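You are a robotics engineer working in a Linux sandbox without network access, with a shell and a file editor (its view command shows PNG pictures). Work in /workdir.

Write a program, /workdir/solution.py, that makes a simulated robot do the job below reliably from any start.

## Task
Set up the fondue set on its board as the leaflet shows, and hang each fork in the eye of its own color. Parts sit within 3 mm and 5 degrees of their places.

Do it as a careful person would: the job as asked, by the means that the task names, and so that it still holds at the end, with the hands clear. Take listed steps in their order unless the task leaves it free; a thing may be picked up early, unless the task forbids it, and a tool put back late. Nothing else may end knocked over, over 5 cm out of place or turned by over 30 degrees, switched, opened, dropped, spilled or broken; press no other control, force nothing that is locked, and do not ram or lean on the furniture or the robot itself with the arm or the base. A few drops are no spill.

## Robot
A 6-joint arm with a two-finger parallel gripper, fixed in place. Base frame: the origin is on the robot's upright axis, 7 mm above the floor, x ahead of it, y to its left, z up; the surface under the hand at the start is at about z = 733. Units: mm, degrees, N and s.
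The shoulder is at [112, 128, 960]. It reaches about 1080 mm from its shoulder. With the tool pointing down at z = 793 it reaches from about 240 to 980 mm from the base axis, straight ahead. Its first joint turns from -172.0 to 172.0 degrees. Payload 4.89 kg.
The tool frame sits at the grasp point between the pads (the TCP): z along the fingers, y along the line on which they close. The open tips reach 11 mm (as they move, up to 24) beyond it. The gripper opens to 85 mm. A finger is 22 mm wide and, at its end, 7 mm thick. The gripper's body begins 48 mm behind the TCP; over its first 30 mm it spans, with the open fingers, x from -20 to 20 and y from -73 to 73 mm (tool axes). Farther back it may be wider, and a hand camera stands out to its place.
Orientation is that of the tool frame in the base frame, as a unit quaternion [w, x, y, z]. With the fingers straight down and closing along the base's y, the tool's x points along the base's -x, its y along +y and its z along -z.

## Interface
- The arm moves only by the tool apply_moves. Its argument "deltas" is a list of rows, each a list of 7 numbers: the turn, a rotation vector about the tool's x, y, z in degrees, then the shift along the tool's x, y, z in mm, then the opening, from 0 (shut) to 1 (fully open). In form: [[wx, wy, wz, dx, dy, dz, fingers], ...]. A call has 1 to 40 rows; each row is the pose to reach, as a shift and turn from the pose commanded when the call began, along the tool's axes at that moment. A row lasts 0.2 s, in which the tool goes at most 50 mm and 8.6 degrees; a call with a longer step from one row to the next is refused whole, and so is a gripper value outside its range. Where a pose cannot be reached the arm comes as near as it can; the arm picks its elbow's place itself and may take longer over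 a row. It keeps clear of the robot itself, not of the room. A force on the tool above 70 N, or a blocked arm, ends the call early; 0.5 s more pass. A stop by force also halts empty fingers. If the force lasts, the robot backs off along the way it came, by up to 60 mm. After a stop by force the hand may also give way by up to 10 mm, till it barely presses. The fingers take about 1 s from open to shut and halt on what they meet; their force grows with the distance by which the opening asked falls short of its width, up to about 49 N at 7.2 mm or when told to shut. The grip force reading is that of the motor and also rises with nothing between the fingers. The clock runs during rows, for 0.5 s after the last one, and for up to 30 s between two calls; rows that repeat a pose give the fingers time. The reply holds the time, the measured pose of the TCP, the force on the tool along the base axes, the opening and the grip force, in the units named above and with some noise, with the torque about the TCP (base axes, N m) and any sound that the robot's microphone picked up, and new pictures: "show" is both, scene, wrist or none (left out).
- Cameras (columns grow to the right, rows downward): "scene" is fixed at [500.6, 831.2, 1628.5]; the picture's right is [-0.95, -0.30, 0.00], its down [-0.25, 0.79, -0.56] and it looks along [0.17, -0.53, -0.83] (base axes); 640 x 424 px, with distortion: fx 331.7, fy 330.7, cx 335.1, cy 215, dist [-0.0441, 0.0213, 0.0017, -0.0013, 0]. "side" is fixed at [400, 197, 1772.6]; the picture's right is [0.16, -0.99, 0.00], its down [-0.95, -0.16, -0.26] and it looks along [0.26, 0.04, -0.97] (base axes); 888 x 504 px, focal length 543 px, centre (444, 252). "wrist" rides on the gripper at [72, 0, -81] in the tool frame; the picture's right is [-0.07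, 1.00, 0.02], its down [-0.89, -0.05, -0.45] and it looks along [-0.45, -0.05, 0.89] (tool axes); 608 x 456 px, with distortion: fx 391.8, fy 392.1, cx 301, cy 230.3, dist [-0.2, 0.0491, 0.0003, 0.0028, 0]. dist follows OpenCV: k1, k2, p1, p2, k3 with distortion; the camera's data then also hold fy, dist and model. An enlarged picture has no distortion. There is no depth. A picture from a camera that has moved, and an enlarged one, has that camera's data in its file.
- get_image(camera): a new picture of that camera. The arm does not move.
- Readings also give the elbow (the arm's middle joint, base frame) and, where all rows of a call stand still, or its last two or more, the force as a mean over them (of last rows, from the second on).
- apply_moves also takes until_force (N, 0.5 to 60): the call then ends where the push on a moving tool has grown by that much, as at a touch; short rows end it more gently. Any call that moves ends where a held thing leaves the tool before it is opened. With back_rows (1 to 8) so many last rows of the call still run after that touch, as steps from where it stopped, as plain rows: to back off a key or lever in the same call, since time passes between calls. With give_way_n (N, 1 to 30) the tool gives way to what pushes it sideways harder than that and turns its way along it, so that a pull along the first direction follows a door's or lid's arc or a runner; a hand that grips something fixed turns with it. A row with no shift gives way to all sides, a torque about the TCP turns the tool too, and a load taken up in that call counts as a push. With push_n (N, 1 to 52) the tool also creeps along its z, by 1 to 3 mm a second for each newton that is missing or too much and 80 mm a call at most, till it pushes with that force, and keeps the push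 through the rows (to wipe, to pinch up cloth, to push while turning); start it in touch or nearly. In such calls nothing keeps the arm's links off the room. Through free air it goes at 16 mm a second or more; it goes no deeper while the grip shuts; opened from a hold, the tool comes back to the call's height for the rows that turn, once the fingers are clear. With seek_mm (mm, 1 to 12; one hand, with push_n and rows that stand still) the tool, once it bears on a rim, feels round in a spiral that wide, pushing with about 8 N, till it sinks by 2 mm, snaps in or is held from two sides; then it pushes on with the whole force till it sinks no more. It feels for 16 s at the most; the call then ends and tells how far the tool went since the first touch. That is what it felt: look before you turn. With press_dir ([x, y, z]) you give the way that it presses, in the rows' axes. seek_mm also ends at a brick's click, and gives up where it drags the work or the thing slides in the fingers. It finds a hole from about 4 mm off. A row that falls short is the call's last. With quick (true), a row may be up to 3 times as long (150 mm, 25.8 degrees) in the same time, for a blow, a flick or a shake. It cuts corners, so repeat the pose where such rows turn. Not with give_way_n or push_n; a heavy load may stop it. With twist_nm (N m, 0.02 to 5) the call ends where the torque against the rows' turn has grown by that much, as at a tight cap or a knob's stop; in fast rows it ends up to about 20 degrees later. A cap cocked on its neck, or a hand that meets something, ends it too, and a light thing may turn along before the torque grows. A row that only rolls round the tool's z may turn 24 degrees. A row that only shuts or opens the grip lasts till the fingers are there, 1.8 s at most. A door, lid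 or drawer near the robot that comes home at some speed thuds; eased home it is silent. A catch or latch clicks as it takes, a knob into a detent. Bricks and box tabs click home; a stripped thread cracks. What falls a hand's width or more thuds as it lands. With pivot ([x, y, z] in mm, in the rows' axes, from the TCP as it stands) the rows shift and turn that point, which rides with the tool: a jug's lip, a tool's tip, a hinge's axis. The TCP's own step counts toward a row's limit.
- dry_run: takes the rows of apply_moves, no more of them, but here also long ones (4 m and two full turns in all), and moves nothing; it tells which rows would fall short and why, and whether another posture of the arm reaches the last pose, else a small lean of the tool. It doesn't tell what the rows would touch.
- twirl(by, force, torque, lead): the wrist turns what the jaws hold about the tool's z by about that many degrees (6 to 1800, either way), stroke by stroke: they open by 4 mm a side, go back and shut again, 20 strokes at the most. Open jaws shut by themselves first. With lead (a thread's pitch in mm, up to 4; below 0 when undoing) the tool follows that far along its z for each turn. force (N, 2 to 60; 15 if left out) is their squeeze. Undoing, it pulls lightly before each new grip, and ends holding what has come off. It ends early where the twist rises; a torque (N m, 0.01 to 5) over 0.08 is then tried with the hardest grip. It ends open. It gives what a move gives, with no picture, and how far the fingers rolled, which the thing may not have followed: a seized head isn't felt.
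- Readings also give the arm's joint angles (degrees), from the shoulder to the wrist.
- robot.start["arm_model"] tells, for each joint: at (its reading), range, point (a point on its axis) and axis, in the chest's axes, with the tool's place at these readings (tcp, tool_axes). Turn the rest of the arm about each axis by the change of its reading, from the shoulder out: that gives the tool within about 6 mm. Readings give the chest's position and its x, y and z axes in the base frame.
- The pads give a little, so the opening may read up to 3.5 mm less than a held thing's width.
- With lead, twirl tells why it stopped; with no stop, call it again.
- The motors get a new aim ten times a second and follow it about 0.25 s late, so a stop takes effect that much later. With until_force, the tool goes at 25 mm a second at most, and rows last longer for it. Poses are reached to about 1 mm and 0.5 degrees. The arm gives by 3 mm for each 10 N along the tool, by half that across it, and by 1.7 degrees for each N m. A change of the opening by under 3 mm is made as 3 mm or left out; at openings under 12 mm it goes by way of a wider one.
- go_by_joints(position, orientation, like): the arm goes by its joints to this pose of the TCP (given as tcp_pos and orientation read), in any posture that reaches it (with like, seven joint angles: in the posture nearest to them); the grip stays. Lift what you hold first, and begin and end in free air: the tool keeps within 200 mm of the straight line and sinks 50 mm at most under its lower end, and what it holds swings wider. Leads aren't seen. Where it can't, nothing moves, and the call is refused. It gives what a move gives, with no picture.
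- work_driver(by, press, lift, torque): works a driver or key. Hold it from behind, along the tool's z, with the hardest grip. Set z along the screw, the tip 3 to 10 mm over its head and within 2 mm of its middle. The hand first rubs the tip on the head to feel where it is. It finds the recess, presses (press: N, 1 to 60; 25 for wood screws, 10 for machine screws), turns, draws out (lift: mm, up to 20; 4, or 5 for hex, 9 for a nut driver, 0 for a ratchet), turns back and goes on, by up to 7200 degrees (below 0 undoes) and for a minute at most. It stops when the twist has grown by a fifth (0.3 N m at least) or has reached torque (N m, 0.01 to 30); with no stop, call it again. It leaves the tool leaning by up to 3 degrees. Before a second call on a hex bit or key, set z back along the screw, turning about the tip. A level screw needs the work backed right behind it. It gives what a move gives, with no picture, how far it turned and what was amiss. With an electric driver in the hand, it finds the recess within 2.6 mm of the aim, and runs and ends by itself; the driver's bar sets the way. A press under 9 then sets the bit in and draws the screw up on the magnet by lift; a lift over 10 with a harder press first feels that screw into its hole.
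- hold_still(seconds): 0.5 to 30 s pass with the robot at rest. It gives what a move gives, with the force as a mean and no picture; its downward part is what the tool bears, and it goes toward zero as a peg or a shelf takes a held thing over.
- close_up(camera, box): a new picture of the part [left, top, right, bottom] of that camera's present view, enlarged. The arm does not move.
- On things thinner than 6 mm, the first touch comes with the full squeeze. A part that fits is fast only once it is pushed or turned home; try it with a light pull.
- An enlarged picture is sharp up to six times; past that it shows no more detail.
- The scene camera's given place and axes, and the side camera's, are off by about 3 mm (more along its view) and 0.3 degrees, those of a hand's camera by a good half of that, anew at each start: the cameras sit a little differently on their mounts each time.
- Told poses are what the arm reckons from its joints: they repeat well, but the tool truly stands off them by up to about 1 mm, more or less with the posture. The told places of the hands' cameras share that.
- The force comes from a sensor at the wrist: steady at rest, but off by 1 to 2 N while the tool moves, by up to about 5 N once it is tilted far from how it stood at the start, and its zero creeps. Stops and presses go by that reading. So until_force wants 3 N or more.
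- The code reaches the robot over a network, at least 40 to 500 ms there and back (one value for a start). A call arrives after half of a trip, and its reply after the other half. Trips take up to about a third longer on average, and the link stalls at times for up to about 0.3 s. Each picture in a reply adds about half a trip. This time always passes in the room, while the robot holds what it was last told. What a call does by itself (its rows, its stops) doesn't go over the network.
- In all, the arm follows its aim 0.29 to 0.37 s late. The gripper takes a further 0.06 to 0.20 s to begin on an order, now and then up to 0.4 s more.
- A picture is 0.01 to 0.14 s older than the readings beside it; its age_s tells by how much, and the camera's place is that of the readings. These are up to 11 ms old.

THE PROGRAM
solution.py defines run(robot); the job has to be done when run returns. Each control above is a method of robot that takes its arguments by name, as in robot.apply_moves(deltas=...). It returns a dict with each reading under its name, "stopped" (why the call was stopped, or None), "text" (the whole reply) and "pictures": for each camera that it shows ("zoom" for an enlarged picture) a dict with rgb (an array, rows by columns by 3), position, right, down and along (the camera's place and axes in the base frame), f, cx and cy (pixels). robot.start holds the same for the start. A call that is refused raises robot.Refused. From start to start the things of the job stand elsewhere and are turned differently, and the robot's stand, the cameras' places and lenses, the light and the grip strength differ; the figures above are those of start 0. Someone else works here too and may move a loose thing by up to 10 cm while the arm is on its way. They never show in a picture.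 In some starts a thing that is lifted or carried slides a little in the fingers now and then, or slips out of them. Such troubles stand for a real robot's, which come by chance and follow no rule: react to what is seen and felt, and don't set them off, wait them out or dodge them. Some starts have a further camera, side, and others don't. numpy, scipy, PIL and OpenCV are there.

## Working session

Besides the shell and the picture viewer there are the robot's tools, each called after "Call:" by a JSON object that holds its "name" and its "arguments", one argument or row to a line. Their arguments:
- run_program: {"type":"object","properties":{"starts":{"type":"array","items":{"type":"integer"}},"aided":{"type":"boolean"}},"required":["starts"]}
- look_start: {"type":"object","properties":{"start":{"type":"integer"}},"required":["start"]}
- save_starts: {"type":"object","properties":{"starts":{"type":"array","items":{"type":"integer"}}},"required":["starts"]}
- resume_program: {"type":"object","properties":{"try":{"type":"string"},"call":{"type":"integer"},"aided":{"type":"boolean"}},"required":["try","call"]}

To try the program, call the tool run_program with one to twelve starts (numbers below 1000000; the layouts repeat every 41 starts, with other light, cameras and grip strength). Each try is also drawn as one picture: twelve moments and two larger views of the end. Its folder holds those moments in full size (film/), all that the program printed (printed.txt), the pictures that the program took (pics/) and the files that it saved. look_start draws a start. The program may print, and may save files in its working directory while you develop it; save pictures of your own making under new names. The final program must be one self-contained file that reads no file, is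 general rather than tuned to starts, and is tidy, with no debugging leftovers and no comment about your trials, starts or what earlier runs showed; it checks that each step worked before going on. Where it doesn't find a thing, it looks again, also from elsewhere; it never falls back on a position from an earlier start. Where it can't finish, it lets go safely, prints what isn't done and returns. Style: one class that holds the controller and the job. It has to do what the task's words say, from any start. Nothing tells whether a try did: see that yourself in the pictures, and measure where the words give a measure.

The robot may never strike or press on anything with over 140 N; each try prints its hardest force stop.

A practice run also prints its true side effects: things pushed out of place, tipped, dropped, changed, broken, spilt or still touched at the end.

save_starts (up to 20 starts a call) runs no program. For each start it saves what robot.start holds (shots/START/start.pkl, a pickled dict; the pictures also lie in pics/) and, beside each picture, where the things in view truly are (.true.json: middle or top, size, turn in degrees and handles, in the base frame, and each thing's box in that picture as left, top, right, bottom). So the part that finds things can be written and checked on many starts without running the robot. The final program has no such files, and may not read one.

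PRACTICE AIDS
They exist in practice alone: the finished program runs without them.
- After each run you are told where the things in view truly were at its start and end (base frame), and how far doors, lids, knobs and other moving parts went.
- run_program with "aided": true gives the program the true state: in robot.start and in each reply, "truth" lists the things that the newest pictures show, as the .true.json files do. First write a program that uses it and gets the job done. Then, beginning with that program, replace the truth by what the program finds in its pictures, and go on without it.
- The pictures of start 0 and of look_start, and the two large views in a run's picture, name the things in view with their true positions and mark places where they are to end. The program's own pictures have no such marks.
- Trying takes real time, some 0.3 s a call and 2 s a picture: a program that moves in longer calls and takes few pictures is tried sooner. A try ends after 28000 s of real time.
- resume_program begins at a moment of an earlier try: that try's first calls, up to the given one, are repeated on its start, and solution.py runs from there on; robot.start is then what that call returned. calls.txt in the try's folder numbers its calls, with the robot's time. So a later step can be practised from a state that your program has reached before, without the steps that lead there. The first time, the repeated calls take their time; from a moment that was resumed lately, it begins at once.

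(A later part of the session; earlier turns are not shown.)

```bash
cd /workdir && cat src/7_look.py
```

```text
    # ------------------------------------------------------------------ looking around

    def sized(self, pose):
        """A pose within the set, brought from the nominal size to the true one."""
        return self.shifted(pose, pose[:3, 3] * (self.scale - 1))

    def middle(self, part, pose=None):
        corners = self.body(part.kind, part.pose if pose is None else pose)[1]
        return (corners.min(0) + corners.max(0)) / 2

    def known(self, *without):
        return [part for part in self.parts
                if part.pose is not None and not any(part is other for other in without)]

    def bodies(self, *without):
        """The shapes of the board and of the parts whose places are known."""
        return [self.body("board", self.board),
                *(self.body(part.kind, part.pose) for part in self.known(*without))]

    def look(self, points, margin, swings, height=270, slant=18):
        """Views of some points by the hand's camera, from several sides."""
        views = []
        for swing in swings:
            self.travel(self.viewpoint(np.mean(points, 0), swing, height, slant), self.FULL_GAP)
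            views.append(self.close_up(points, margin))
        return views

    def board_guesses(self):
        """Rough poses of the board: from the fixed cameras, then from a sweep of the hand's."""
        ahead = self.arm.base + 600 * X
        for camera in self.fixed:
            yield self.spot_board(self.picture(camera), ahead, 900)
        start = self.bearing(self.aim[:3, 3])
        for swing in (0, 25, 50, -20):
            spot = self.arm.base + 480 * self.direction(start + swing)
            self.travel(self.hand_pose((*spot[:2], self.table + 420), start + swing))
            yield self.spot_board(self.picture(), ahead, 900)

    def find_board(self):
        """A fit of the board, and the views from which it was made."""
        for guess in filter(None, self.board_guesses()):
            views = self.look(self.body("board", guess.pose)[1], 25, (-70, 70, 0), 270, 20)
            rough = self.spot_board(views[-1], guess.pose[:3, 3], 130)
            if rough is not None:
                fit = self.fit_sized(views, "board", rough.pose, rough.size, (8, 8, 10, 2, 0.03),
                                     (10, 6, 4, 2, 1, 0.7), (2, 0.2))
                if min(fit.supports) > 0.6:
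                    return fit, views
        raise RuntimeError("the board was not found")

    def track_board(self):
        """Sees whether the board has been pushed, and if so, follows it with all that is on it."""
        views = self.look(self.body("board", self.board)[1], 110, (-60, 60), 300)
        riders = [part for part in self.parts if part.placed]

        def fit_from(pose, play, reaches):
            move = pose @ self.inverse(self.board)
            return self.fit(views, "board", pose, (play, play, 0, 0, 0, play / 2), reaches,
                            [self.body(part.kind, move @ part.pose) for part in riders])

        unmoved = fit_from(self.board, 0.3, (1.5, 1))
        if unmoved.support > 0.7:
            return
        spots = self.scan(views, "eyes", np.eye(4), self.board[:3, 3], 250)
        rough = [fit_from(pose, 8, (10, 6, 4, 2)) for _, pose in [(0, self.board), *spots]]
        best = max((fit_from(fit.pose, 2, (3, 2, 1, 0.7)) for fit in rough),
                   key=lambda fit: fit.support)
        if best.support > max(unmoved.support + 0.15, 0.55):
            for part in riders:
                part.pose = best.pose @ self.inverse(self.board) @ part.pose
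            self.board = best.pose

    def calibrate(self):
        """Measures the board, the table's height and the cameras' mounts; returns overviews."""
        def adopt(fit):
            self.board, self.scale, self.table = fit.pose, fit.size, fit.pose[2, 3]

        def refit(trim):
            fit = self.fit_sized(views, "board", self.board, self.scale, (8, 8, 10, 2, 0.03),
                                 (8, 5, 3, 2, 1, 0.7), trim)
            if fit.support < 0.65:
                raise RuntimeError("the views of the board do not agree")
            adopt(fit)
            remount(fit.trim)

        def remount(change):
            self.trim["wrist"] = self.trim["wrist"] @ change
            for view in views:
                view.pose = view.pose @ change

        first, views = self.find_board()
        adopt(first)
        self.colours = self.read_eyes(views)
        self.shapes["board"], self.seats = self.board_shape(self.colours), self.all_seats()
        overviews = self.overview()
        views += overviews
        refit((2, 0.2))
        bare = Record(**vars(overviews[0]))
        bare.usable = np.ones_like(bare.usable)
        pads = self.fit_sized([bare], "pads", bare.tool, 1, np.zeros(5), (8, 6, 4, 2, 1), (4, 0))
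        if pads.support > 0.7:                  # only the fingers tell the camera's height
            along = self.mount[2, :3]
            remount(self.pose(along * (along @ pads.trim[:3, 3])))
            refit((0, 0.1))
        self.align_fixed_cameras()
        return overviews

    def overview(self):
        """Views of the whole work area from high above."""
        centre = self.board[:3, 3]
        frame = self.pose(centre + 380 * Z, self.bearing(centre) * Z)
        views = []
        stations = ((-190, -230, -12, -12), (-100, -200, -70, 0), (50, -230, -12, -5),
                    (50, 20, 0, -5), (-190, 20, 0, -12), (-190, 270, 13, -12),
                    (50, 270, 13, -5), (80, 440, 22, 8), (-60, 440, 22, 5))
        for x, y, heading, tilt in stations:
            pose = self.drawn_in(frame @ self.hand_pose((x, y, 0), heading, tilt))
            if pose is not None and min(self.room(pose, self.FULL_GAP, self.obstacles())) > 15:
                self.travel(pose, self.FULL_GAP)
                views.append(self.picture())
        return views

    def survey(self, views, *without):
        """Notes where the loose parts lie."""
        self.overviews = views
        for part in self.known(*without):
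            part.pose = part.pose if part.placed else None
        for fallen, kind in itertools.product((False, True), self.SEARCH_ORDER):
            self.identify(self.loose(kind, fallen), views, self.board[:3, 3], 680)

    def explore(self):
        """Finds the board, the leaflet, the parts, the table's borders and other tall things."""
        overviews = self.calibrate()
        views = overviews + [self.picture(camera) for camera in self.trim if camera != "wrist"]
        self.leaflet = self.spot_leaflet(views)
        self.survey(overviews)
        spots = [self.middle(part) for part in self.known()]
        spots += list(self.apply(self.board, self.box_corners((-110, 110), (-80, 80), (0,))))
        heading = self.bearing(self.board[:3, 3]) - 90
        if self.leaflet:
            pose, size = self.leaflet.pose, self.leaflet.size
            heading = self.heading(pose[:, 0])
            spots += list(self.apply(pose, [180 * X, -180 * X]))
            self.scenery = self.apply(pose, self.surfaces["leaflet"] * size)
        self.scenery = np.r_[self.scenery, self.tall_things(views)]
        self.find_borders(views, spots, heading - 90)

    def table_edge(self, views, spots, normal, margin):
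        """The clearest edge more than a margin beyond the spots: its clarity and its offset."""
        along = np.cross(Z, normal)
        offsets = np.sort(spots @ normal)[-2] + np.arange(margin, 480, 3)
        lengths = np.linspace(*np.sort(spots @ along)[[1, -2]], 40)
        grid = offsets[:, None, None] * normal + lengths[:, None] * along + self.table * Z
        hits, seen = 0, 20
        for view in views:
            pixels = self.project(view, grid)
            colours = self.sample(self.tone_map(view, "rgb"), pixels)
            usable = ndimage.minimum_filter1d(self.sample(view.usable, pixels), 5, axis=0)
            slopes = np.gradient(colours, axis=0) * usable[..., None]
            slopes /= np.maximum(np.linalg.norm(slopes, axis=2, keepdims=True), 0.04)
            hits, seen = hits + np.linalg.norm(slopes.sum(1), axis=1), seen + usable.sum(1)
        clarity = hits / seen
        return clarity.max(), offsets[np.argmax(clarity > 0.85 * clarity.max())] + 3

    def find_borders(self, views, spots, front):
        """Notes the table's edges around the spots; a wall may stand behind each of its ends."""
        sides = [self.direction(front + turn + np.arange(0, 360, 90)) for turn in range(-30, 31)]
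        edges = [[self.table_edge(views, spots, *side) for side in zip(four, (8, 90, 8, 90))]
                 for four in sides]
        best = np.argmax(np.sum(np.array(edges)[..., 0] ** 2, 1))
        for side, (normal, (clarity, edge)) in enumerate(zip(sides[best], edges[best])):
            last, shows = np.max(spots @ normal), clarity > 0.5
            self.borders.append((normal, edge if shows and side != 2 else last + 30))
            if side % 2:
                self.fences.append((normal, edge + 5 if shows else last + 400))

    def align_fixed_cameras(self):
        """Corrects the fixed cameras' poses on the board; those that see it badly are left out."""
        for camera in list(self.fixed):
            view = self.close_up(self.body("board", self.board)[1], 25, camera)
            fit = self.fit_sized([view], "board", self.board, self.scale, np.zeros(5),
                                 (18, 12, 8, 4, 2, 1), (4, 0.35))
            self.trim[camera] = self.trim[camera] @ fit.trim
            if fit.support < 0.6:
                self.fixed.remove(camera)

    def tall_things(self, views):
        """Points on tall coloured things that are no parts of the set."""
        steps = np.arange(-750, 750, 7)
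        spots = self.board[:3, 3] + self.box_corners(steps, steps, (0,))
        spots = spots[cKDTree(self.obstacles()[:, :2]).query(spots[:, :2])[0] > 45]
        seen = hits = 0
        for view in views:
            marks = [self.tone_map(view, colour) > 0.05 for colour in self.COLOURS]
            own = self.paint(view, view.pose, self.bodies()) >= self.TONES.index("vivid")
            foreign = (np.any([mark * (mark.mean() < 0.15) for mark in marks], 0)
                       & ~ndimage.binary_dilation(own, iterations=5)).astype(np.uint8)
            for height in (45, 70, 95):
                pixels = self.project(view, spots + height * Z)
                usable = self.sample(view.usable, pixels).astype(int)
                seen, hits = seen + usable, hits + usable * self.sample(foreign, pixels)
        column = self.box_corners((-6, 6), (-6, 6), range(20, 125, 8))
        return (spots[(seen >= 6) & (hits > 0.7 * seen), None] + column).reshape(-1, 3)

    def rests(self, kind):
        """How a kind of part lies at first and how after a fall, each with its pose's play."""
        if kind.endswith("fork"):
            rests = [(self.pose(20.5 * Z, 90 * X), (5, 5, 2, 3, 0, 8)),
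                     (self.pose(6.5 * Z, 90 * X), (5, 5, 0.2, 0.2, 0, 8))]
        elif kind == "leg":
            rests = [(self.pose(5 * Z), (5, 5, 0, 0.3, 0, 12)),
                     (self.pose(), (5, 5, 0, 0.3, 0, 12)),
                     (self.pose(3 * Z, 90 * X), (5, 5, 0.2, 0.2, 0.2, 10)),
                     (self.pose(12 * Z, 90 * X, 90 * Z), (5, 5, 0.2, 0.2, 0.2, 10)),
                     (self.pose(19 * Z, 90 * X), (5, 5, 3, 6, 3, 10)),
                     (self.pose(28 * Z, 90 * X, 90 * Z), (5, 5, 1, 1, 1, 10))]
        else:
            turn = 0 if kind in self.ROUND else 8
            rests = [(self.pose(), (5, 5, 0, 0, 0, turn)),
                     (self.pose(16 * Z), (5, 5, 4, 6, 6, turn))]
        return [(self.sized(rest), play) for rest, play in rests]

    def candidates(self, parts, views, centre, radius):
        """Fits to all that might be one of some like parts, around a place."""
        kind, others, found = parts[0].kind, self.bodies(*parts), []
        veiled = [self.veiled(view, kind, others) for view in views] if parts[0].fallen else views
        for rest, play in self.rests(kind):
            spots = self.scan(veiled, kind, rest, centre, radius)
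            if not parts[0].fallen:
                spots += [(0.4, part.pose) for part in parts
                          if part.pose is not None and self.tone_shows(views, kind, part.pose)]
                return self.detect(views, kind, spots, play, others)
            found += self.detect(views, kind, spots, play, others)
        found, free = self.borne(parts[0], views, found), (5, 5, 5, 10, 10, 10)
        if views is not self.overviews:
            spots = self.rummage(veiled, kind, centre, radius)
            spots += [(0.5, part.pose) for part in parts if part.pose is not None]
            spots += [(0.6, self.home(seat) @ change) for seat in self.seats
                      if seat.kind == kind and not seat.done
                      and np.linalg.norm((self.home(seat)[:3, 3] - centre)[:2]) < radius
                      for change in [np.eye(4), *self.tippings()]]
            found += self.borne(parts[0], views, self.detect(views, kind, spots, free, others))
            spots = [(0.9 * fit.match, fit.pose @ change) for change in self.lookalikes(kind)
                     for fit in sorted(found, key=lambda fit: fit.score)[-1:]]
            found += self.borne(parts[0], views, self.detect(views, kind, spots, free, others))
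        return found

    def borne(self, part, views, fits):
        """The fits, marked down where the part floats, sinks in, is overturned or hardly shows."""
        tree = cKDTree(self.obstacles(without=part))
        for fit in fits:
            points = self.cloud(part, fit.pose)[::5]
            height = np.min(points[:, 2] - 15 * self.on_board(points, -6)) - self.table
            gap = min(height, tree.query(points, distance_upper_bound=40)[0].min() - 4)
            if not self.holder(part.kind, fit.pose):
                whole = self.fit(views, part.kind, fit.pose, np.full(6, 0.01), (1,)).seen
                fit.support *= min(sum(fit.seen) / (0.6 * sum(whole) + 1), 1)
                fit.score = fit.match * fit.support ** 2 / (1 + max(gap / 10, -height / 3, 0) ** 2)
            fit.support *= height > -8 and gap < 30 and self.tone_shows(views, part.kind, fit.pose)
            fit.pose[2, 3] -= min(height, 0)
            if not part.kind.endswith(self.SLIM):
                fit.score *= 0.7 + 0.3 * fit.pose[2, 2]
        return fits

    def on_board(self, points, margin=0):
        local = self.apply(self.inverse(self.board), points)[..., :2] / self.scale
        return np.all(np.abs(local) < np.add((125, 90), margin), -1)

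    def tippings(self):
        return [self.pose(3 * Z, 15 * self.direction(a)) for a in range(0, 360, 45)]

    def lookalikes(self, kind):
        """Changes of a part's pose after which it looks much the same."""
        if kind.endswith("fork"):
            return [self.pose(shift * Z, roll * Z)
                    for shift in (0, 15) for roll in range(0, 180, 30)]
        if kind == "leg":
            return [end @ self.turn(roll * Z) for roll in range(0, 180, 45)
                    for end in (np.eye(4), self.pose(80 * self.scale * Z, 180 * Y))]
        return self.tippings()

    def loose(self, kind, *fallen):
        return [part for part in self.parts
                if part.kind == kind and not part.placed and part.fallen in fallen]

    def identify(self, parts, views, centre, radius, least=0.25):
        """Renews the poses of some like parts around a place; returns those that were seen.

        At least so large a share of a part's outline has to show in the views.
        """
        def apart(pose, point):
            return 15 if pose is None else np.linalg.norm((pose[:3, 3] - point)[:2])

        def promise(fit):
            return fit.score * 0.4 ** sum(apart(pose, fit.pose[:3, 3]) < 12 for pose in self.decoys)

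        if not any(apart(part.pose, centre) < radius for part in parts):
            return []
        fits = [fit for fit in self.candidates(parts, views, centre, radius)
                if fit.support > least and fit.match * fit.support > 0.37 * least]
        seen = []
        for fit in sorted(fits, key=promise, reverse=True):
            stray = seen and apart(seen[0].pose, fit.pose[:3, 3]) > 100
            if parts and not stray and self.vacant(parts, fit.pose):
                part, *parts = sorted(parts, key=lambda part: apart(part.pose, fit.pose[:3, 3]))
                part.pose = fit.pose
                part.fallen = part.fallen and not self.holder(part.kind, part.pose)
                seen.append(part)
        return seen

    def vacant(self, parts, pose):
        """Whether one of some like parts could be at a pose, given where the other things are."""
        kind, fallen, middle = parts[0].kind, parts[0].fallen, self.middle(parts[0], pose)
        if self.on_board(middle, 4) and not fallen:
            return False
        radius = {"pot": 60, "lid": 55, "ring": 58, "cup": 30, "cover": 30}
        return all(np.linalg.norm((middle - self.middle(other))[:2])
                   > max(radius.get(other.kind, 17), radius.get(kind, 17))
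                   for other in self.known(*parts) if other.kind == kind or not fallen)

    def search(self, part, count):
        """Seeks a missing part: by turns where it was missed, around the board and everywhere."""
        part.fallen, centre = True, (part.missed, self.board[:3, 3], None)[count % 3]
        if centre is None:
            self.survey(self.overview())
        else:
            swings = self.random.uniform(-12, 12) + np.array([50, 0, -50])
            self.identify([part], self.look([centre], 300, swings, 360, 24), centre, 220, 0.4)

    def confirm(self, part):
        """Looks closely at a part; returns whether it was seen well, where it was thought to be."""
        kind, least = part.kind, 0.58 if part.kind == "leg" else 0.45
        centre, corners = self.middle(part), self.body(kind, part.pose)[1]
        swings, slant, margin, radius = np.array([-30, 30]), 18, 40, 60
        if self.holder(kind, part.pose):
            across = self.wrapped(self.heading(part.pose[:, 0]) - self.bearing(centre), 180)
            swings, margin, radius = swings + 0.7 * across, 75, 90
        elif part.fallen:
            swings, slant = self.random.uniform(-12, 12) + np.array([-60, 0, 60]), 26
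        views = self.look(corners, margin, swings, slant=slant)
        seen = self.identify(self.loose(kind, part.fallen), views, centre, radius, least)
        if not any(other is part for other in seen):
            self.decoys.append(part.pose)
            part.pose, part.fallen = None, True
            part.missed = centre if part.missed is None else part.missed
            return False
        for other in self.SEARCH_ORDER:
            if other != kind and other.split()[-1] == kind.split()[-1]:
                self.identify(self.loose(other, False), views, centre, 75, least)
        return np.linalg.norm(self.middle(part) - centre) < 0.6 * margin

    def find(self, kind):
        """A loose part of a kind, whose pose has just been measured; fallen ones come first."""
        loose, searches, doubts = self.loose(kind, False, True), 0, 0
        for _ in range(24):
            known = [part for part in loose if part.pose is not None]
            lost = [part for part in loose if part.pose is None and (part.fallen or not known)]
            if lost and (searches < 3 or not known):
                self.search(lost[0], searches)
                searches, doubts = searches + 1, 0
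                continue
            part = min(known, key=lambda part: (not part.fallen, np.hypot(*part.pose[:2, 3])))
            if self.confirm(part):
                part.missed = None
                return part
            doubts += 1
            if doubts > 2 and part.fallen:      # what is elsewhere at each look is not the part
                part.pose = None
        raise LookupError(f"the {kind} was not found")
```

```bash
cd /workdir && cat src/5_search.py src/1_arm.py
```

```text
    # ------------------------------------------------------------------ finding things in views

    def probes(self, kind, upright=True):
        """Groups of (tone, wanted, points): where a thing shows a tone and where it does not."""
        def circle(radius, height, count=12):
            return radius * self.direction(np.arange(count) * 360 / count + 15) + height * Z

        grid = self.box_corners
        if kind.endswith("fork"):
            colour = kind.split()[0]
            return [(colour, True, grid((0, -3, 3), (0,), (28, 5, 16, 40, 51))),
                    (colour, False, grid((-16, 16), (0,), (10, 28, 46))),
                    (colour, False, grid((0,), (0,), (-10, -14))),
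                    (colour, False, grid((0,), (0,), (66, 70))),
                    ("edge", True, grid((0,), (0,), range(-70, -15, 9)))]
        if kind == "leg" and not upright:
            return [("dark", True, grid((0, -9, 9), (0,), (68, 56, 44))),
                    ("dark", True, grid((0, -9, 9), (0,), (4, 16, 28))),
                    ("dark", False, grid((-19, 19), (0,), (8, 40, 72))),
                    ("dark", False, grid((0, -9, 9), (0,), (-7, 87)))]
        if kind == "eyes":
            return [(colour, wanted, eye + circle(radius, 0, 8))
                    for wanted, radius in ((True, 9.5), (False, 22))
                    for colour, eye in zip(self.colours, self.EYES)]
        if kind == "leaflet":
            def sheet(*spots):
                return [(u, v * 0.5, v * 0.866) for u, v in spots]
            return [("red", True, sheet((88, 60), (88, 34), (77, 48), (102, 48))),
                    ("red", True, sheet((-107, 72), (-54, 146), (43, 152))),
                    ("wood", True, sheet((123, 68), (123, 28), (67, 74), (-162, 212), (-96, 24))),
                    ("light", True, sheet((25, 56), (175, 48), (-25, 48), (-167, 48), (167, 80),
                                          (40, 18), (163, 24), (-15, 160), (-150, 162)))]
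        return {
            "board": [("wood", True, grid((10, -105, 50), (0, -70, 70), (16,))),
                      ("wood", False, np.r_[grid((-90, 0, 90), (-115, 115), (0,)),
                                            grid((-150, 150), (-50, 50), (0,))]),
                      ("vivid", True, [eye + x * X for eye in self.EYES for x in (-8, 8)]),
                      ("dark", True, [self.SEAT + r * self.direction(angle) + 28 * Z
                                      for angle in self.SOCKETS for r in (44, 52, 60)])],
            "cup": [("edge", True, circle(25.5, 28, 20)), ("edge", False, circle(52, 16)),
                    ("grey", True, circle(18, 22))],
            "cover": [("dark", True, circle(23, 17)), ("light", True, circle(3, 17, 4)),
                      ("dark", False, circle(36, 12))],
            "ring": [("dark", True, circle(52, 8, 20)), ("dark", False, circle(36, 8)),
                     ("dark", False, circle(68, 8))],
            "pot": [("red", True, circle(56, 55)), ("red", False, circle(84, 50)),
                    ("red", True, grid((80, 95, 108, 118), (0,), (50,))),
                    ("red", False, grid((100, 115), (-22, 22), (50,)))],
            "lid": [("dark", True, circle(5, 33, 4)), ("red", True, circle(55, 10)),
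                    ("red", False, circle(70, 9))],
            "leg": [("black", True, grid((0, -9, 9), (0,), (66, 52))),
                    ("dark", True, grid((0, -9, 9), (0,), (38, 24))),
                    ("black", False, grid((-20, 20), (0,), (50, 75))),
                    ("black", False, grid((-6, 6), (-12, 12), (78,))),
                    ("black", False, grid((-9, 9), (0,), (92,)))]}[kind]

    def anchored(self, kind, rest, size):
        """Where the first probe is on a thing that lies as in rest, and all probes from there."""
        probes = [(tone, wanted, self.apply(rest, np.multiply(points, size)))
                  for tone, wanted, points in self.probes(kind, rest[2, 2] > 0.7)]
        anchor = probes[0][2][0]
        return anchor, [(tone, wanted, points - anchor) for tone, wanted, points in probes]

    def rate(self, views, probes, spots, turns=np.eye(3)):
        """How well the probes match with a thing at each spot and turn (a matrix), from 0 to 1."""
        scores = np.ones(len(spots))
        for tone, wanted, points in probes:
            live = scores > 0.1
            turned = points @ (turns if turns.ndim == 2 else turns[live]).swapaxes(-1, -2)
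            places = spots[live, None] + turned
            hits = seen = 0
            for view in views:
                pixels = self.project(view, places)
                usable = self.sample(view.usable, pixels)
                match = self.sample(self.tone_map(view, tone), pixels)
                hits = hits + ((match if wanted else 1 - match) * usable).sum(1)
                seen = seen + usable.sum(1)
            scores[live] *= hits / np.maximum(seen, 0.7 * len(points))
            scores[~live] = 0
        return scores

    def tone_shows(self, views, kind, pose):
        """Whether the views show some of a thing's own tone where it would be at a pose."""
        anchor, probes = self.anchored(kind, pose, self.scale)
        return self.rate(views, probes[:1], anchor[None])[0] > 0.1

    def showing(self, views, tone, spots, least):
        """The spots at which the views show a tone."""
        probes = [(tone, True, np.zeros((1, 3)))]
        return np.concatenate([some[self.rate(views, probes, some) > least]
                               for some in np.array_split(spots, len(spots) // 50000 + 1)])

    @staticmethod
    def matrices(turns):
        return Rotation.from_rotvec(turns, degrees=True).as_matrix()

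    def scan(self, views, kind, rest, centre, radius, size=None):
        """The likeliest poses, with their scores, of a thing that lies on the table as in rest."""
        grid = {"board": 8, "leaflet": 10, "pot": 6, "lid": 5, "cup": 2}.get(kind, 3)
        stride = 360 if kind in self.ROUND else 4 if kind in ("board", "eyes", "leaflet") else 10
        anchor, probes = self.anchored(kind, rest, size or self.scale)
        steps = np.arange(-radius, radius + grid, grid)
        spots = np.meshgrid(centre[0] + steps, centre[1] + steps, self.table + anchor[2])
        spots = np.stack(spots, -1).reshape(-1, 3)
        spots = spots[np.abs(np.hypot(*(spots - self.arm.base)[:, :2].T) - 750) < 470]
        if size is None:
            spots = spots[(np.hypot(*(spots - centre)[:, :2].T) < radius) & ~self.off_limits(spots)]
        spots = self.showing(views, probes[0][0], spots, 0.4)
        turns = np.arange(0, 360, stride)
        table = np.array([self.rate(views, probes, spots, self.matrices(a * Z)) for a in turns])
        scores, turns = table.max(0), turns[table.argmax(0)]
        around = self.box_corners(*[np.linspace(-1, 1, 7)] * 3)
        found = []
        count, apart = (18, 9) if kind == "leg" and rest[2, 2] > 0.7 else (6, 12 + 3 * grid)
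        if kind == "cup":                       # its probes also answer to other things
            count += radius // 35
        while len(found) < count and len(spots) and scores.max() > 0.1:
            best = scores.argmax()
            near = spots[best] + around * (grid, grid, 0)
            swung = turns[best] * Z + around * (0, 0, stride % 360)
            fine = self.rate(views, probes, near, self.matrices(swung))
            weights = (fine / fine.max()) ** 20
            pose = self.pose(np.average(near, 0, weights), np.average(swung, 0, weights))
            found.append((fine.max(), pose @ self.pose(-anchor) @ rest))
            scores[np.linalg.norm(spots - spots[best], axis=1) < apart] = 0
        return sorted(found, key=lambda item: -item[0])

    def rummage(self, views, kind, centre, radius):
        """The likeliest poses, with their scores, of a part at any height and slant."""
        slim = kind.endswith(self.SLIM)
        rest = self.turn(90 * slim * X)
        anchor, probes = self.anchored(kind, rest, self.scale)
        spots = self.random.uniform((-radius, -radius, 0), (radius, radius, 200),
                                    (20 * radius ** 2, 3))
        spots += (*centre[:2], self.table)
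        spots = spots[(np.hypot(*(spots - centre)[:, :2].T) < radius) & ~self.off_limits(spots)]
        spots = self.showing(views, probes[0][0], spots, 0.55)
        if not len(spots):
            return []
        spots = self.random.choice(spots, 60000)
        turns = (self.matrices(self.random.uniform(0, 360, spots.shape) * Z)
                 @ self.matrices(self.random.standard_t(2, spots.shape) * (25, 20, 0)))
        best = np.argsort(-self.rate(views, probes, spots, turns))[:300]
        spots, turns = spots[best], turns[best]
        for spread in np.geomspace(5, 0.7, 10):
            moves = self.random.normal(0, spread, (2, 30, 3)) * (np.arange(30) > 0)[:, None]
            spots = (spots[:, None] + moves[0]).reshape(-1, 3)
            turns = (turns[:, None] @ self.matrices(2.5 * moves[1])).reshape(-1, 3, 3)
            scores = self.rate(views, probes, spots, turns)
            best = np.arange(0, len(spots), 30) + scores.reshape(-1, 30).argmax(1)
            spots, turns, scores = spots[best], turns[best], scores[best]
        middles, found = spots - turns @ anchor, []
        while len(found) < 8 and scores.max() > 0.15:
            best = scores.argmax()
            pose = self.pose(middles[best])
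            pose[:3, :3] = turns[best]
            found.append((0.85 * scores[best], pose @ rest))
            scores[np.linalg.norm(middles - middles[best], axis=1) < 7] = 0
        return found

    def veiled(self, view, kind, bodies):
        """The view as the probes of a kind see it when they make little of the known bodies."""
        labels, maps = self.paint(view, view.pose, bodies), {}
        width = int(3 * view.lens[0, 0] / abs(view.pose[2, 3] - self.table)) | 1
        for tone, _, _ in self.probes(kind):
            shade = {"black": "dark", "grey": "dark", "light": "steel"}.get(tone, tone)
            alike = labels > 0 if tone == "edge" else labels == self.TONES.index(shade)
            veil = cv2.dilate(alike.astype(np.float32), np.ones((width, width)))
            maps[tone] = self.tone_map(view, tone) * (1 - 0.6 * veil)
        return Record(**{**vars(view), "maps": maps})

    def detect(self, views, kind, spots, spread, others):
        """Fits of a kind of part to likely spots, given as (score, pose), each with a new score."""
        found = []
        for score, pose in spots:
            fit = self.fit(views, kind, pose, spread, (6, 4, 3, 2, 1),
                           others + self.holder(kind, pose),
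                           self.pose(pose[:3, 3], self.heading(pose[:3, 0]) * Z))
            fit.match, fit.score = score, score * fit.support ** 2
            found.append(fit)
        return found

    def holder(self, kind, pose):
        """The slot of the rack, which hides the foot of a leg that stands in it."""
        racked = kind == "leg" and pose[2, 2] > 0.9 and 3 < pose[2, 3] - self.table < 8
        return [self.body("slot", pose)] if racked else []

    def off_limits(self, points):
        """Which points lie off the table or behind the leaflet."""
        off = self.on_table(points) < -40 if self.borders else np.zeros(len(points), bool)
        if self.leaflet:
            x, y, _ = self.apply(self.inverse(self.leaflet.pose), points).T
            off |= (y > 0) & (np.abs(x) < 200 * self.leaflet.size + 0.3 * y) | (y < -520)
        return off

    def fit_sized(self, views, kind, pose, size, spread, reaches, trim=(0, 0)):
        """Fits a thing's place, heading and size; with trim, also the camera's place and aim."""
        shape = self.shapes[kind]

        def unpack(values):
            return (pose @ self.pose(values[:3], values[3] * Z), size + values[4],
                    self.pose(values[5:8], values[8:]))

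        def model(values):
            place, scale, change = unpack(values)
            return self.apply(place, shape.corners * scale), [view.pose @ change for view in views]

        spread = np.r_[spread, np.repeat(trim, 3)]
        result = self.adjust(views, shape, model, spread, reaches)
        result.pose, result.size, result.trim = unpack(result.values)
        return result

    def spot_leaflet(self, views):
        found = [(score, size, pose) for size in (0.96, 1.01, 1.06, 1.11)
                 for score, pose in self.scan(views, "leaflet", np.eye(4), self.board[:3, 3], 450,
                                              size)[:1] if score > 0.25]
        fits = [(score, self.fit_sized(views, "leaflet", pose, size, (15, 15, 0, 5, 0.06),
                                       (10, 6, 4, 2))) for score, size, pose in found]
        return max(fits, key=lambda item: item[0] * item[1].support, default=(0, None))[1]

    def spot_board(self, view, centre, radius):
        fits = [self.fit_sized([view], "board", pose, self.scale, (8, 8, 2, 4, 0.02),
                               (10, 6, 4, 2, 1.5))
                for _, pose in self.scan([view], "board", np.eye(4), centre, radius)[:3]]
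        return max((fit for fit in fits if fit.support > 0.6), key=lambda fit: fit.support,
                   default=None)

    def read_eyes(self, views):
        """The colours of the eyes, in the order of EYES."""
        ring = 9.5 * self.direction(np.arange(0, 360, 30))

        def match(eye, colour):
            points = self.apply(self.board, (eye + ring) * self.scale)
            return sum(self.sample(self.tone_map(view, colour), self.project(view, points)).mean()
                       for view in views)

        return max(itertools.permutations(self.COLOURS),
                   key=lambda order: sum(map(match, self.EYES, order)))

    # ------------------------------------------------------------------ arm

    @staticmethod
    def read_arm(start):
        """Takes the lengths of the links and the joints' ranges from the arm's model."""
        model = start["arm_model"]
        point, across = np.array(model["point"]), np.array(model["axis"][1])
        tcp, along = np.array(model["tcp"]), np.array(model["axis"][6])
        hand = (tcp - point[5]) @ along
        wrist = tcp - hand * along
        links = [point[3] - point[1], point[4] - point[3], wrist - point[4]]
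        upper, fore, offset = (np.linalg.norm(np.cross(link, across)) for link in links)
        return Record(base=point[0] + start["chest position"], upper=upper, fore=fore,
                      offset=offset, hand=hand, aside=(wrist - point[0]) @ across,
                      limits=np.delete(np.array(model["range"]), 2, 0))

    def joints(self, pose, bend=12):
        """The joint angles for a pose of the tool, elbow up, or None if it is out of reach."""
        arm, along = self.arm, pose[:3, 2]
        wrist = pose[:3, 3] - arm.hand * along - arm.base
        radius = np.hypot(*wrist[:2])
        if radius < 2 * arm.aside:
            return None
        swing = self.heading(wrist) - np.degrees(np.arcsin(arm.aside / radius))
        ahead, across = self.direction(swing), self.direction(swing + 90)
        pitch = np.arctan2(along @ ahead, -along[2])
        axis = -np.cos(pitch) * ahead - np.sin(pitch) * Z
        out, up = wrist @ ahead - arm.offset * np.cos(pitch), wrist[2] + arm.offset * axis[2]
        cosine = (out ** 2 + up ** 2 - arm.upper ** 2 - arm.fore ** 2) / (2 * arm.upper * arm.fore)
        if not -0.9 < cosine < np.cos(np.radians(bend)):
            return None
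        elbow = np.arccos(cosine)
        lean = np.arctan2(out, up) - np.arctan2(arm.fore * np.sin(elbow),
                                                arm.upper + arm.fore * cosine)
        roll = np.arctan2(-axis @ pose[:3, 1], axis @ pose[:3, 0])
        angles = np.array([swing, *np.degrees([lean, elbow, lean + elbow + pitch]),
                           self.angle(across, along), np.degrees(roll)])
        inside = np.all(angles > arm.limits[:, 0] + 1) and np.all(angles < arm.limits[:, 1] - 1)
        return angles if inside and 18 < angles[4] < 162 else None

    def skeleton(self, angles):
        """The tool's pose at these joint angles, and the arm's corners from shoulder to wrist."""
        arm = self.arm
        swing, lean, elbow, pitch, yaw, roll = angles
        frame = self.pose(arm.base, swing * Z, lean * Y)
        corners = list(self.apply(frame, [arm.aside * Y, arm.aside * Y + arm.upper * Z]))
        for link in (self.pose(arm.upper * Z, elbow * Y), self.pose(arm.fore * Z, -pitch * Y),
                     self.pose(arm.aside * Y), self.pose(arm.offset * X, (90 - yaw) * X)):
            frame = frame @ link
            corners.append(frame[:3, 3])
        return frame @ self.pose(-arm.hand * Z, 180 * Y, roll * Z), np.array(corners)

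    def bearing(self, point):
        """The direction in which a point lies from the arm's upright axis."""
        return self.heading(point - self.arm.base)

    def hand_pose(self, position, heading, tilt=0):
        """Fingers down and swung by tilt towards the heading, with the camera trailing."""
        return self.pose(position, heading * Z, (180 - tilt) * Y)

    def drawn_in(self, pose):
        """The pose, moved towards the arm's middle range as far as it takes to reach it."""
        outward = self.direction(self.bearing(pose[:3, 3] - self.arm.hand * pose[:3, 2]))
        far = np.hypot(*(pose[:3, 3] - self.arm.base)[:2]) > 600
        for distance in range(0, 200, 5):
            nearer = self.shifted(pose, outward * (-distance if far else distance))
            if self.joints(nearer, bend=8) is not None:
                return nearer
        return None

    def note(self, reply):
        """Keeps the readings of a reply."""
        w, x, y, z = reply["orientation"]
        self.tool = self.pose(reply["tcp_pos"])
        self.tool[:3, :3] = Rotation.from_quat([x, y, z, w]).as_matrix()
        self.angles = np.delete(np.array(reply["joint angles"], float), 2)
        self.force = np.array(reply.get("mean force", reply["contact_force"]), float)
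        self.gap = reply["finger_gap"]

    def follow(self, poses, first_gaps=(), **options):
        """Leads the tool through the poses; returns why it was stopped, or None."""
        gaps = itertools.chain(first_gaps, itertools.repeat(self.opening))
        for first in range(0, len(poses), 40):
            batch = poses[first:first + 40]
            rows = [np.r_[(*self.step(self.aim, pose), gap / self.FULL_GAP)].tolist()
                    for pose, gap in zip(batch, gaps)]
            reply = self.robot.apply_moves(deltas=rows, **options)
            self.note(reply)
            turn, shift = self.step(batch[-1], self.tool)
            astray = np.linalg.norm(shift) > 8 or np.linalg.norm(turn) > 3
            lost = self.held and (self.gap < 0.6 * self.hold.width - 1.5
                                  or "left the tool" in (reply["stopped"] or ""))
            if reply["stopped"] or astray or lost:
                self.aim = self.tool.copy()
                if lost:
                    self.lose_part()
                return reply["stopped"] or "the arm fell short"
            free = np.linalg.norm(self.force) < 6
            self.aim = self.between(batch[-1], self.tool, 0.3 if free else 0)
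        return None

    def line(self, goal, pace=30.0, **options):
        """Moves straight to a pose, by at most pace mm a row."""
        turn, shift = self.step(self.aim, goal)
        count = int(max(np.linalg.norm(shift) / pace, np.linalg.norm(turn) / 7)) + 1
        return self.follow([self.between(self.aim, goal, (i + 1) / count) for i in range(count)],
                           **options)

    def settle(self, goal, within=0.35):
        """Moves to a pose close by and corrects what the arm's friction leaves over."""
        for _ in range(4):
            self.line(goal, pace=8)
            if np.linalg.norm((self.tool - goal)[:2, 3]) < within:
                break

    def set_fingers(self, gap):
        rows = 3 + int(abs(self.gap - gap) / 17)
        self.opening = float(np.clip(gap, 0, self.FULL_GAP))
        self.follow([self.aim] * rows)

    @staticmethod
    def tip_reach(gap):
        """How far the finger tips stand out beyond the TCP at an opening."""
        return np.sqrt(57.2 ** 2 - (gap / 2 - 5) ** 2) - 32.5
```

```bash
cd /workdir && cat src/8_job.py
```

```text
    # ------------------------------------------------------------------ handling a part

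    def above(self, pose, height):
        """The pose, raised in such a way that each finger stays in its plane."""
        return self.shifted(pose, height * (Z - pose[2, 1] * pose[:3, 1]))

    def deepened(self, pose, gap, floor, most):
        """The pose, lowered by so much at the most, and with the finger tips above a floor."""
        return self.shifted(pose, -np.clip(self.tip_height(pose, gap) - floor, 0, most) * Z)

    def take(self, part, grip):
        """Grips a part, if it still lies where it was seen."""
        hover, points = self.above(grip.pick, self.HOVER), self.obstacles(without=part)
        roomy = self.open_above(self.shifted(hover, -22 * Z), self.FULL_GAP + 10, points)
        self.travel(hover, self.FULL_GAP if roomy else grip.gap)
        view = self.close_up(self.body(part.kind, part.pose)[1], 10)
        others = self.bodies(part) + self.holder(part.kind, part.pose)
        turn = 0 if part.kind in self.ROUND else 1
        fit = self.fit([view], part.kind, part.pose, (0.7, 0.7, 0, 0, 0, turn), (2, 1), others)
        if fit.support < 0.3 and fit.seen[0] > 20:
            raise RuntimeError("it no longer lies where it was seen")
        hand = self.inverse(part.pose) @ grip.pick
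        part.pose, grip.pick = fit.pose, fit.pose @ hand
        self.set_fingers(grip.gap)
        self.bad_picks.append(grip.pick)
        flat = part.fallen and part.kind.endswith(self.SLIM)
        low = self.deepened(grip.pick, grip.width, self.cloud(part)[:, 2].min() + 0.4, 2 * flat)
        if not self.line(self.above(grip.pick, 32), pace=5, until_force=6):
            self.settle(self.above(grip.pick, 32))
            self.line(low, pace=2 if part.fallen else 4, until_force=6)
        if self.tool[2, 3] > grip.pick[2, 3] + 2.5:
            raise RuntimeError("the fingers met something on their way down")
        self.set_fingers(0)
        if not 0.6 * grip.width - 1.2 < self.gap < grip.width + 3:
            self.set_fingers(grip.gap)
            raise RuntimeError("the fingers did not close on it")
        self.bad_picks.pop()
        offset = (self.inverse(self.tool) @ grip.pick)[:3, 3] * (1, 0, 1)
        self.held, self.hold, self.grip = part, grip, self.pose(offset) @ self.inverse(hand)
        self.emptied += self.bedding(part)
        part.placed = False
        for seat in self.seats:
            seat.done = seat.done and seat.part is not part

    def carry(self, pose):
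        """Takes the held part to a pose."""
        goal = pose @ self.inverse(self.grip)
        if self.joints(goal, bend=5) is None:
            raise RuntimeError("it can't be brought there as it lies in the fingers")
        self.travel(goal)

    def measure_grip(self):
        """Sees how the part lies in the fingers; returns by how far it has slid (mm)."""
        part, before = self.held, self.tool @ self.grip
        corners, others = self.body(part.kind, before)[1], self.bodies(part)
        views = [self.close_up(corners, 12),
                 *(self.close_up(np.r_[corners, others[0][1]], 5, camera) for camera in self.fixed)]
        board = self.fit(views, "board", self.board, (0.5, 0.5, 0, 0, 0, 0.3), (2, 1),
                         [*others[1:], self.body(part.kind, before)])
        if board.support < 0.3 and sum(board.seen) > 100:
            raise RuntimeError("the board is no longer where it was")
        pads = self.tool @ self.pose((self.tip_reach(self.gap) - 8) * Z)
        best = self.fit(views, part.kind, before, (0.5, 0.4, 0.6, 0.5, 0.5, 0.7), (2, 1, 0.7),
                        others, pads)
        for swing, drop in itertools.product((0, -5, 5, -10, 10, -16, 16), (0, 4, 8, 13)):
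            if best.support < (0.85 if swing == 0 else 0.65):
                start = self.shifted(pads @ self.turn(swing * Y) @ self.inverse(pads) @ before,
                                     -drop * Z)
                fit = self.fit(views, part.kind, start, (3, 0.4, 4, 1, 3, 1), (6, 4, 2, 1, 0.7),
                               others, pads)
                fit.support -= 0.12 + 0.003 * abs(swing)
                best = max(best, fit, key=lambda fit: fit.support)
        if best.support < 0.3:
            raise RuntimeError("it does not lie in the fingers as it should")
        self.grip = self.inverse(self.tool) @ best.pose
        return np.linalg.norm(self.body(part.kind, best.pose)[1] - corners, axis=1).max()

    def lower(self, pose, force):
        """Lowers the held part till it bears; returns how far above the pose it then is."""
        goal = pose @ self.inverse(self.grip)
        self.line(self.shifted(goal, -5 * Z), pace=2.5, until_force=force)
        return self.tool[2, 3] - goal[2, 3]

    def press(self, poses, **options):
        """Leads the tool through the poses while it presses down lightly."""
        self.follow(poses, push_n=6, press_dir=(-self.aim[2, :3]).tolist(), **options)
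        self.aim = self.tool.copy()

    def insert(self, goal, depth):
        """Brings the held part over its goal, lines it up and lowers it till it is seated."""
        taken = self.grip
        for attempt in range(3):
            for _ in range(3):
                self.carry(self.shifted(goal, (depth + self.POISE) * Z))
                if self.measure_grip() < 2:
                    break
            doubt = max((self.tool @ (self.grip - taken))[2, 3], 0)     # nothing slides upward
            slack = min(2.5 + doubt + attempt, 5.5)
            self.settle(self.shifted(goal, (depth + 9) * Z) @ self.inverse(self.grip))
            short = self.lower(goal, 6)
            if short > slack and attempt == 1:
                self.press([self.aim] * 3, seek_mm=5)
                drift = (self.tool @ self.grip - goal)[:3, 3] * (1, 1, 0)
                short = self.lower(self.shifted(goal, drift), 6)
            if short < -4:
                raise RuntimeError("nothing bears it where it should sit")
            if short < slack:
                return
        raise RuntimeError("it did not go into its place")

    def twist(self, goal):
        """Turns the held fork in its eye."""
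        start, end = self.shifted(self.held.pose, 2 * Z), self.shifted(goal, 2 * Z)
        self.follow([self.between(start, end, share) @ self.inverse(self.grip)
                     for share in np.linspace(0, 1, 28)])
        self.lower(goal, 4)

    def release(self):
        self.held.pose, self.held = self.tool @ self.grip, None
        self.set_fingers(self.hold.gap)
        self.rise(self.HOVER)

    def rise(self, height):
        goal = self.drawn_in(self.shifted(self.aim, height * Z))
        stopped = goal is not None and self.line(goal, pace=12)
        if stopped and self.held:
            raise RuntimeError(stopped)

    def let_down(self, pose, most):
        """Lowers the tool to a pose, or so far beyond at the most, and lets go of the part."""
        self.line(self.deepened(pose, self.gap, self.table + 1, most), pace=2.5, until_force=5)
        self.held.fallen = True
        self.release()

    def put_down(self, pose):
        """Sets the held part down on the table, with the tool at or just above a pose."""
        kind = self.held.kind
        try:
            self.rise(40)
            self.travel(self.shifted(pose, 35 * Z))
        except RuntimeError as setback:
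            print(f"{kind}: {setback}")
            pose = self.shifted(self.aim, (pose[2, 3] + 10 - self.aim[2, 3]) * Z)
        if self.held:
            self.let_down(pose, 3)

    def lose_part(self):
        """Notes that the held part has fallen, and about where."""
        part, self.held = self.held, None
        part.pose, part.fallen = self.tool @ self.grip, True
        part.pose[2, 3] -= self.body(part.kind, part.pose)[1][:, 2].min() - self.table
        self.opening = self.hold.gap
        raise RuntimeError("it has slipped out of the fingers")

    # ------------------------------------------------------------------ the job

    def all_seats(self):
        """The parts' places on the board in the leaflet's order, with how deep each goes in."""
        def seat(kind, pose, depth):
            return Record(kind=kind, pose=pose, depth=depth, part=None, done=False, tries=0)

        def central(kind, height, depth, turn=0):
            return seat(kind, self.pose(self.SEAT + height * Z, turn * Z), depth)

        return [central("cup", 16, 7), central("cover", 37, 7),
                *(seat("leg", self.socket(angle, 16), 20) for angle in self.SOCKETS),
                central("ring", 87.6, 8), central("pot", 96.3, 8, 200), central("lid", 151.3, 7),
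                *(seat(f"{colour} fork", self.pose(eye), 93)
                  for colour, eye in zip(self.colours, self.EYES))]

    def home(self, seat):
        return self.board @ self.sized(seat.pose)

    def fork_order(self, seats):
        """The eyes in the order in which the hand, leaning along their bar, meets no hung fork."""
        points = self.obstacles()

        def effort(order):
            spots = [self.apply(self.board, (seat.pose[:3, 3] + 32 * Z) * self.scale)
                     for seat in order]
            heading = self.heading(spots[0] - spots[-1])
            return sum(min(self.effort(self.hand_pose(spot, heading, 55), 20, points, 125), 70)
                       for spot in spots)

        return min(seats, seats[::-1], key=effort)

    def goals(self, seat):
        """The poses, with their costs, in which a part may be set down on its seat."""
        home = self.home(seat)
        if seat.kind in self.ROUND:
            return [(0, self.pose(home[:3, 3], a * Z)) for a in range(0, 360, 15)]
        if seat.kind == "leg":
            return [(0, home), (0, home @ self.turn(180 * Z))]
        period = 360 if seat.kind == "pot" else 180
        turns = sorted((abs(self.wrapped(a, period)), a) for a in range(0, 360, 15))
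        return [(50 * (left > 0) + left / 6, home @ self.turn(a * Z)) for left, a in turns]

    def free_places(self, part, stance):
        """Poses, with their costs, in which a part can rest so on a free spot of the table."""
        shadow = self.thinned(self.cloud(part, stance), 12)
        steps, headings = np.arange(-450, 450, 20), np.arange(0, 360, 20)[:, None] * Z
        spots = self.board[:3, 3] + self.box_corners(steps, steps, (0,))
        spots = spots[self.on_table(spots) > 50]
        shadows = spots[:, None, None] + shadow @ self.matrices(-headings)
        tree = cKDTree(self.obstacles(without=part)[:, :2])
        room = np.minimum(tree.query(shadows[..., :2], distance_upper_bound=50)[0].min(2), 50)
        detour = sum(np.linalg.norm(spots - end[:3, 3], axis=1) for end in (part.pose, self.board))
        stretch = np.abs(np.hypot(*(spots - self.arm.base)[:, :2].T) - 620)
        brink = np.maximum(110 - self.on_table(spots), 0)
        costs = (50 - room) / 2 + (detour / 60 + stretch / 20 + brink / 5)[:, None]
        places = {}
        for i, j in sorted(np.argwhere(room > 16).tolist(), key=lambda pair: costs[tuple(pair)]):
            cell = (j, *spots[i, :2] // 100)
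            if cell not in places and len(places) < 150:
                places[cell] = costs[i, j], self.pose(spots[i], headings[j]) @ stance
        return places.values()

    def handy_places(self, part, stance, goals, rise):
        """Free places, with costs that tell how well a part gets from there to its goals."""
        lift = -self.middle(part, stance) * (1, 1, 0) - self.body(part.kind, stance)[1].min(0) * Z
        stance = self.shifted(stance, lift)
        points, hands = self.obstacles(self.middle(part, goals[0][1]), part), []
        grips = (grip for grip in self.grips(Record(kind=part.kind, pose=stance), goals[0][1])
                 if grip.gap > grip.width + 10 and self.tip_height(grip.pick, grip.gap) > 0.9)
        for grip in itertools.islice(grips, 30):
            hand, gaps = self.inverse(stance) @ grip.pick, (grip.width, grip.gap)
            efforts = [cost + self.effort(goal @ hand, gaps, points, rise)
                       for cost, goal in goals[:10]]
            hands.append((grip.cost + min(150, *efforts), hand, grip.gap))
        hands = sorted(hands, key=lambda item: item[0])[:3]
        places = [(cost + min(later + self.effort(pose @ hand, gap, points, self.HOVER)
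                              for later, hand, gap in hands), pose)
                  for cost, pose in self.free_places(part, stance)]
        return sorted((place for place in places if place[0] < np.inf), key=lambda place: place[0])

    def lay_aside(self, part, goals, rise):
        """Puts a part where it can be gripped for its goals; returns whether there was a way."""
        stances = [] if part.kind.endswith("fork") else [np.eye(4)]
        if part.kind.endswith(self.SLIM):
            stances.append(max((self.turn(90 * X, a * Z) for a in range(0, 360, 90)),
                               key=lambda face: face[2, :3] @ part.pose[2, :3]))
        best = None
        for stance in stances:
            places = self.handy_places(part, stance, goals, rise)[:25]
            if places:
                best = self.plan(part, places, self.HOVER, best.total if best else np.inf) or best
        if best:
            self.take(part, best)
            self.put_down(best.goal @ self.inverse(self.grip))
        return best is not None

    def pull(self, part, grip, shift):
        """Slides a part between the fingers."""
        self.take(part, grip)
        self.line(self.shifted(self.aim, shift + Z), pace=4, until_force=8)
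        self.let_down(self.aim, 20)

    def wipe(self, part, way):
        """Slides a part under the finger tips, which may have to come to it along that way."""
        points = self.obstacles(self.middle(part), part)
        entry = next(i for i, pose in enumerate(way) if self.open_above(pose, 0, points))
        descent = [self.shifted(way[entry], height * Z) for height in range(20, 0, -2)]
        self.travel(self.climb(way[entry], way[entry][2, 3] + 170)[-1], 0)
        self.set_fingers(0)
        self.travel(descent[0])
        if self.follow(descent + way[entry::-1], until_force=5):
            self.line(descent[0], pace=4)
        else:
            self.press(way[:1] * 5 + way)
            part.pose, part.fallen = self.shifted(part.pose, (way[-1] - way[0])[:3, 3]), True
        self.rise(self.HOVER)
        self.survey(self.overview(), part)

    def drag(self, part):
        """Slides a part into the open; returns whether there was a way."""
        grip, way = self.plan_drag(part)
        if grip and grip.width:
            self.pull(part, grip, (way[-1] - way[0])[:3, 3])
        elif grip:
            self.wipe(part, way)
        return grip is not None

    def lid_on_top(self):
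        return any(part.kind == "lid" and part.pose[2, 3] > self.table + 110
                   for part in self.known())

    def crosswise(self, views, pose, others):
        """Whether a fork's tines show it a quarter turn off a pose; its square handle doesn't."""
        right, turned = (self.fit(views, "tines", pose @ self.turn(turn * Z),
                                  (0.2, 0.2, 0, 0, 0, 0), (0.7, 0.7), others) for turn in (0, 90))
        return turned.support > right.support + 0.12

    def turn_on_board(self, part):
        return self.heading(part.pose[:, 0]) - self.heading(self.board[:, 0])

    def measure_seated(self, seat, turn, swings, slant):
        """Measures the part that was set on a seat, with about that turn against the board."""
        part, home, others = seat.part, self.home(seat), self.bodies(seat.part)
        kind = "handle" if part.kind == "pot" and self.lid_on_top() else part.kind
        start = self.pose(home[:3, 3], (self.heading(self.board[:, 0]) + turn) * Z)
        lean, spin = 2.5 if kind.endswith(self.SLIM) else 0.5, 0 if kind in self.ROUND else 6
        views = self.look(self.body(kind, start)[1], 15, swings, 290, slant)
        seated = self.fit(views, kind, start, (0.5, 0.5, 0.3, lean, lean, spin),
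                          (5, 3, 1.5, 0.7) if spin else (2, 1, 0.7), others)
        free = self.fit(views, kind, start, (5, 5, 5, 5, 5, spin), (8, 5, 3, 1.5, 0.7), others)
        fit = free if 0.75 * free.support > seated.support else seated
        if kind.endswith("fork") and self.crosswise(views, fit.pose, others):
            fit.pose = fit.pose @ self.turn(90 * Z)
        part.pose, error = fit.pose, self.inverse(home) @ fit.pose
        part.placed = (fit.support > 0.4 and np.linalg.norm(error[:3, 3]) < 2.7
                       and self.angle(error[:3, 2], Z) < 4.5)
        part.fallen = not part.placed
        twist = self.wrapped(self.heading(error[:, 0]), 360 if part.kind == "pot" else 180)
        seat.done = part.placed and (part.kind in (*self.ROUND, "leg") or abs(twist) < 3.5)

    def examine(self, seat):
        """Checks that a seat's part is in place and turned right, and looks twice if it isn't."""
        turn = self.turn_on_board(seat.part)
        self.measure_seated(seat, turn, (-55, 55), 28)
        if seat.part.placed:
            turn = self.turn_on_board(seat.part)
        else:
            self.track_board()
        if not seat.done:
            self.measure_seated(seat, turn, (30, -30), 14)

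    def free_up(self, part, goals, rise):
        """Does the next best thing for a part on which the hand finds no grip for its goals."""
        tried, part.laid = part.laid, True
        if self.lay_aside(part, goals, rise) or not tried:
            return
        if self.leeway < 10 or not self.drag(part):
            if self.leeway >= 20:
                raise LookupError(f"there is no way to grip the {part.kind}")
            self.leeway += 10

    def install(self, seat):
        """One try at bringing a part onto its seat, or at turning it right there."""
        if seat.kind == "pot" and self.lid_on_top():
            lid = next(other for other in self.seats if other.kind == "lid")
            part = lid.part if lid.part.placed else self.find("lid")
            self.free_up(part, self.goals(lid), self.HOVER)
            return
        part = seat.part if seat.part and seat.part.placed else self.find(seat.kind)
        goals, depth = self.goals(seat), seat.depth * self.scale
        hanging = part.placed and part.kind.endswith("fork")
        rise = 0 if hanging else depth + self.POISE
        grip = self.plan(part, goals, rise, np.inf if part.placed or part.laid else 120)
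        if grip is None:
            self.free_up(part, goals, rise)
            return
        self.take(part, grip)
        seat.part, part.laid = part, False
        if hanging:
            self.twist(grip.goal)
        else:
            self.rise(40)
            self.insert(grip.goal, depth)
        self.release()
        part.pose, self.leeway = grip.goal, 0
        self.examine(seat)

    def take_stock(self):
        """After a setback: frees the hand, and checks the board and what may be upset on it."""
        if self.held:
            self.bad_picks.append(self.hold.pick)
            self.put_down(self.hold.pick)
        self.rise(self.HOVER)
        self.track_board()
        for kind in {part.kind for part in self.known() if part.fallen}:
            self.find(kind)
        done = [seat for seat in self.seats if seat.done]
        stack = [seat for seat in done if not seat.kind.endswith("fork")]
        for seat in stack[-1:]:
            self.examine(seat)

    def assemble(self):
        """Works through the seats in their order, going back to any whose part has been upset."""
        upset = False
        while not all(seat.done for seat in self.seats):
            seat = next(seat for seat in self.seats if not seat.done)
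            seat.tries += 1
            if seat.tries > 20:
                raise LookupError(f"no way was found to put the {seat.kind} in its place")
            try:
                if upset:
                    self.take_stock()
                    upset = False
                    continue
                self.install(seat)
                if all(seat.done for seat in self.seats):
                    for uncovered in self.seats[:5:-1]:
                        self.examine(uncovered)
            except self.setbacks as setback:
                print(f"{seat.kind}: {setback}")
                upset = True

    def prepare(self):
        """Gets to know the scene, and settles the order of the forks."""
        for _ in range(3):
            try:
                self.explore()
                self.seats[-4:] = self.fork_order(self.seats[-4:])
                return
            except self.setbacks as setback:
                print(f"Looking around: {setback}")
        raise LookupError("the board could not be found and measured")

    def draw_back(self):
        """Sets down what the hand may still hold, and takes the arm clear of the work."""
        if self.held:
            self.put_down(self.hold.pick)
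        bearing = self.bearing(self.aim[:3, 3])
        spot = self.arm.base + 330 * self.direction(bearing)
        self.travel(self.hand_pose((*spot[:2], self.table + 330), bearing))

    def run(self):
        """Does the job, and whatever comes of it, draws back and tells what is not done."""
        try:
            self.prepare()
            self.assemble()
        except Exception as trouble:
            print(f"Giving up: {trouble}")
        try:
            self.draw_back()
        except self.setbacks as trouble:
            print(f"Drawing back: {trouble}")
        undone = [seat.kind for seat in self.seats if not seat.done]
        print(f"Not done: {', '.join(undone)}" if undone else "The fondue set is set up.")
```

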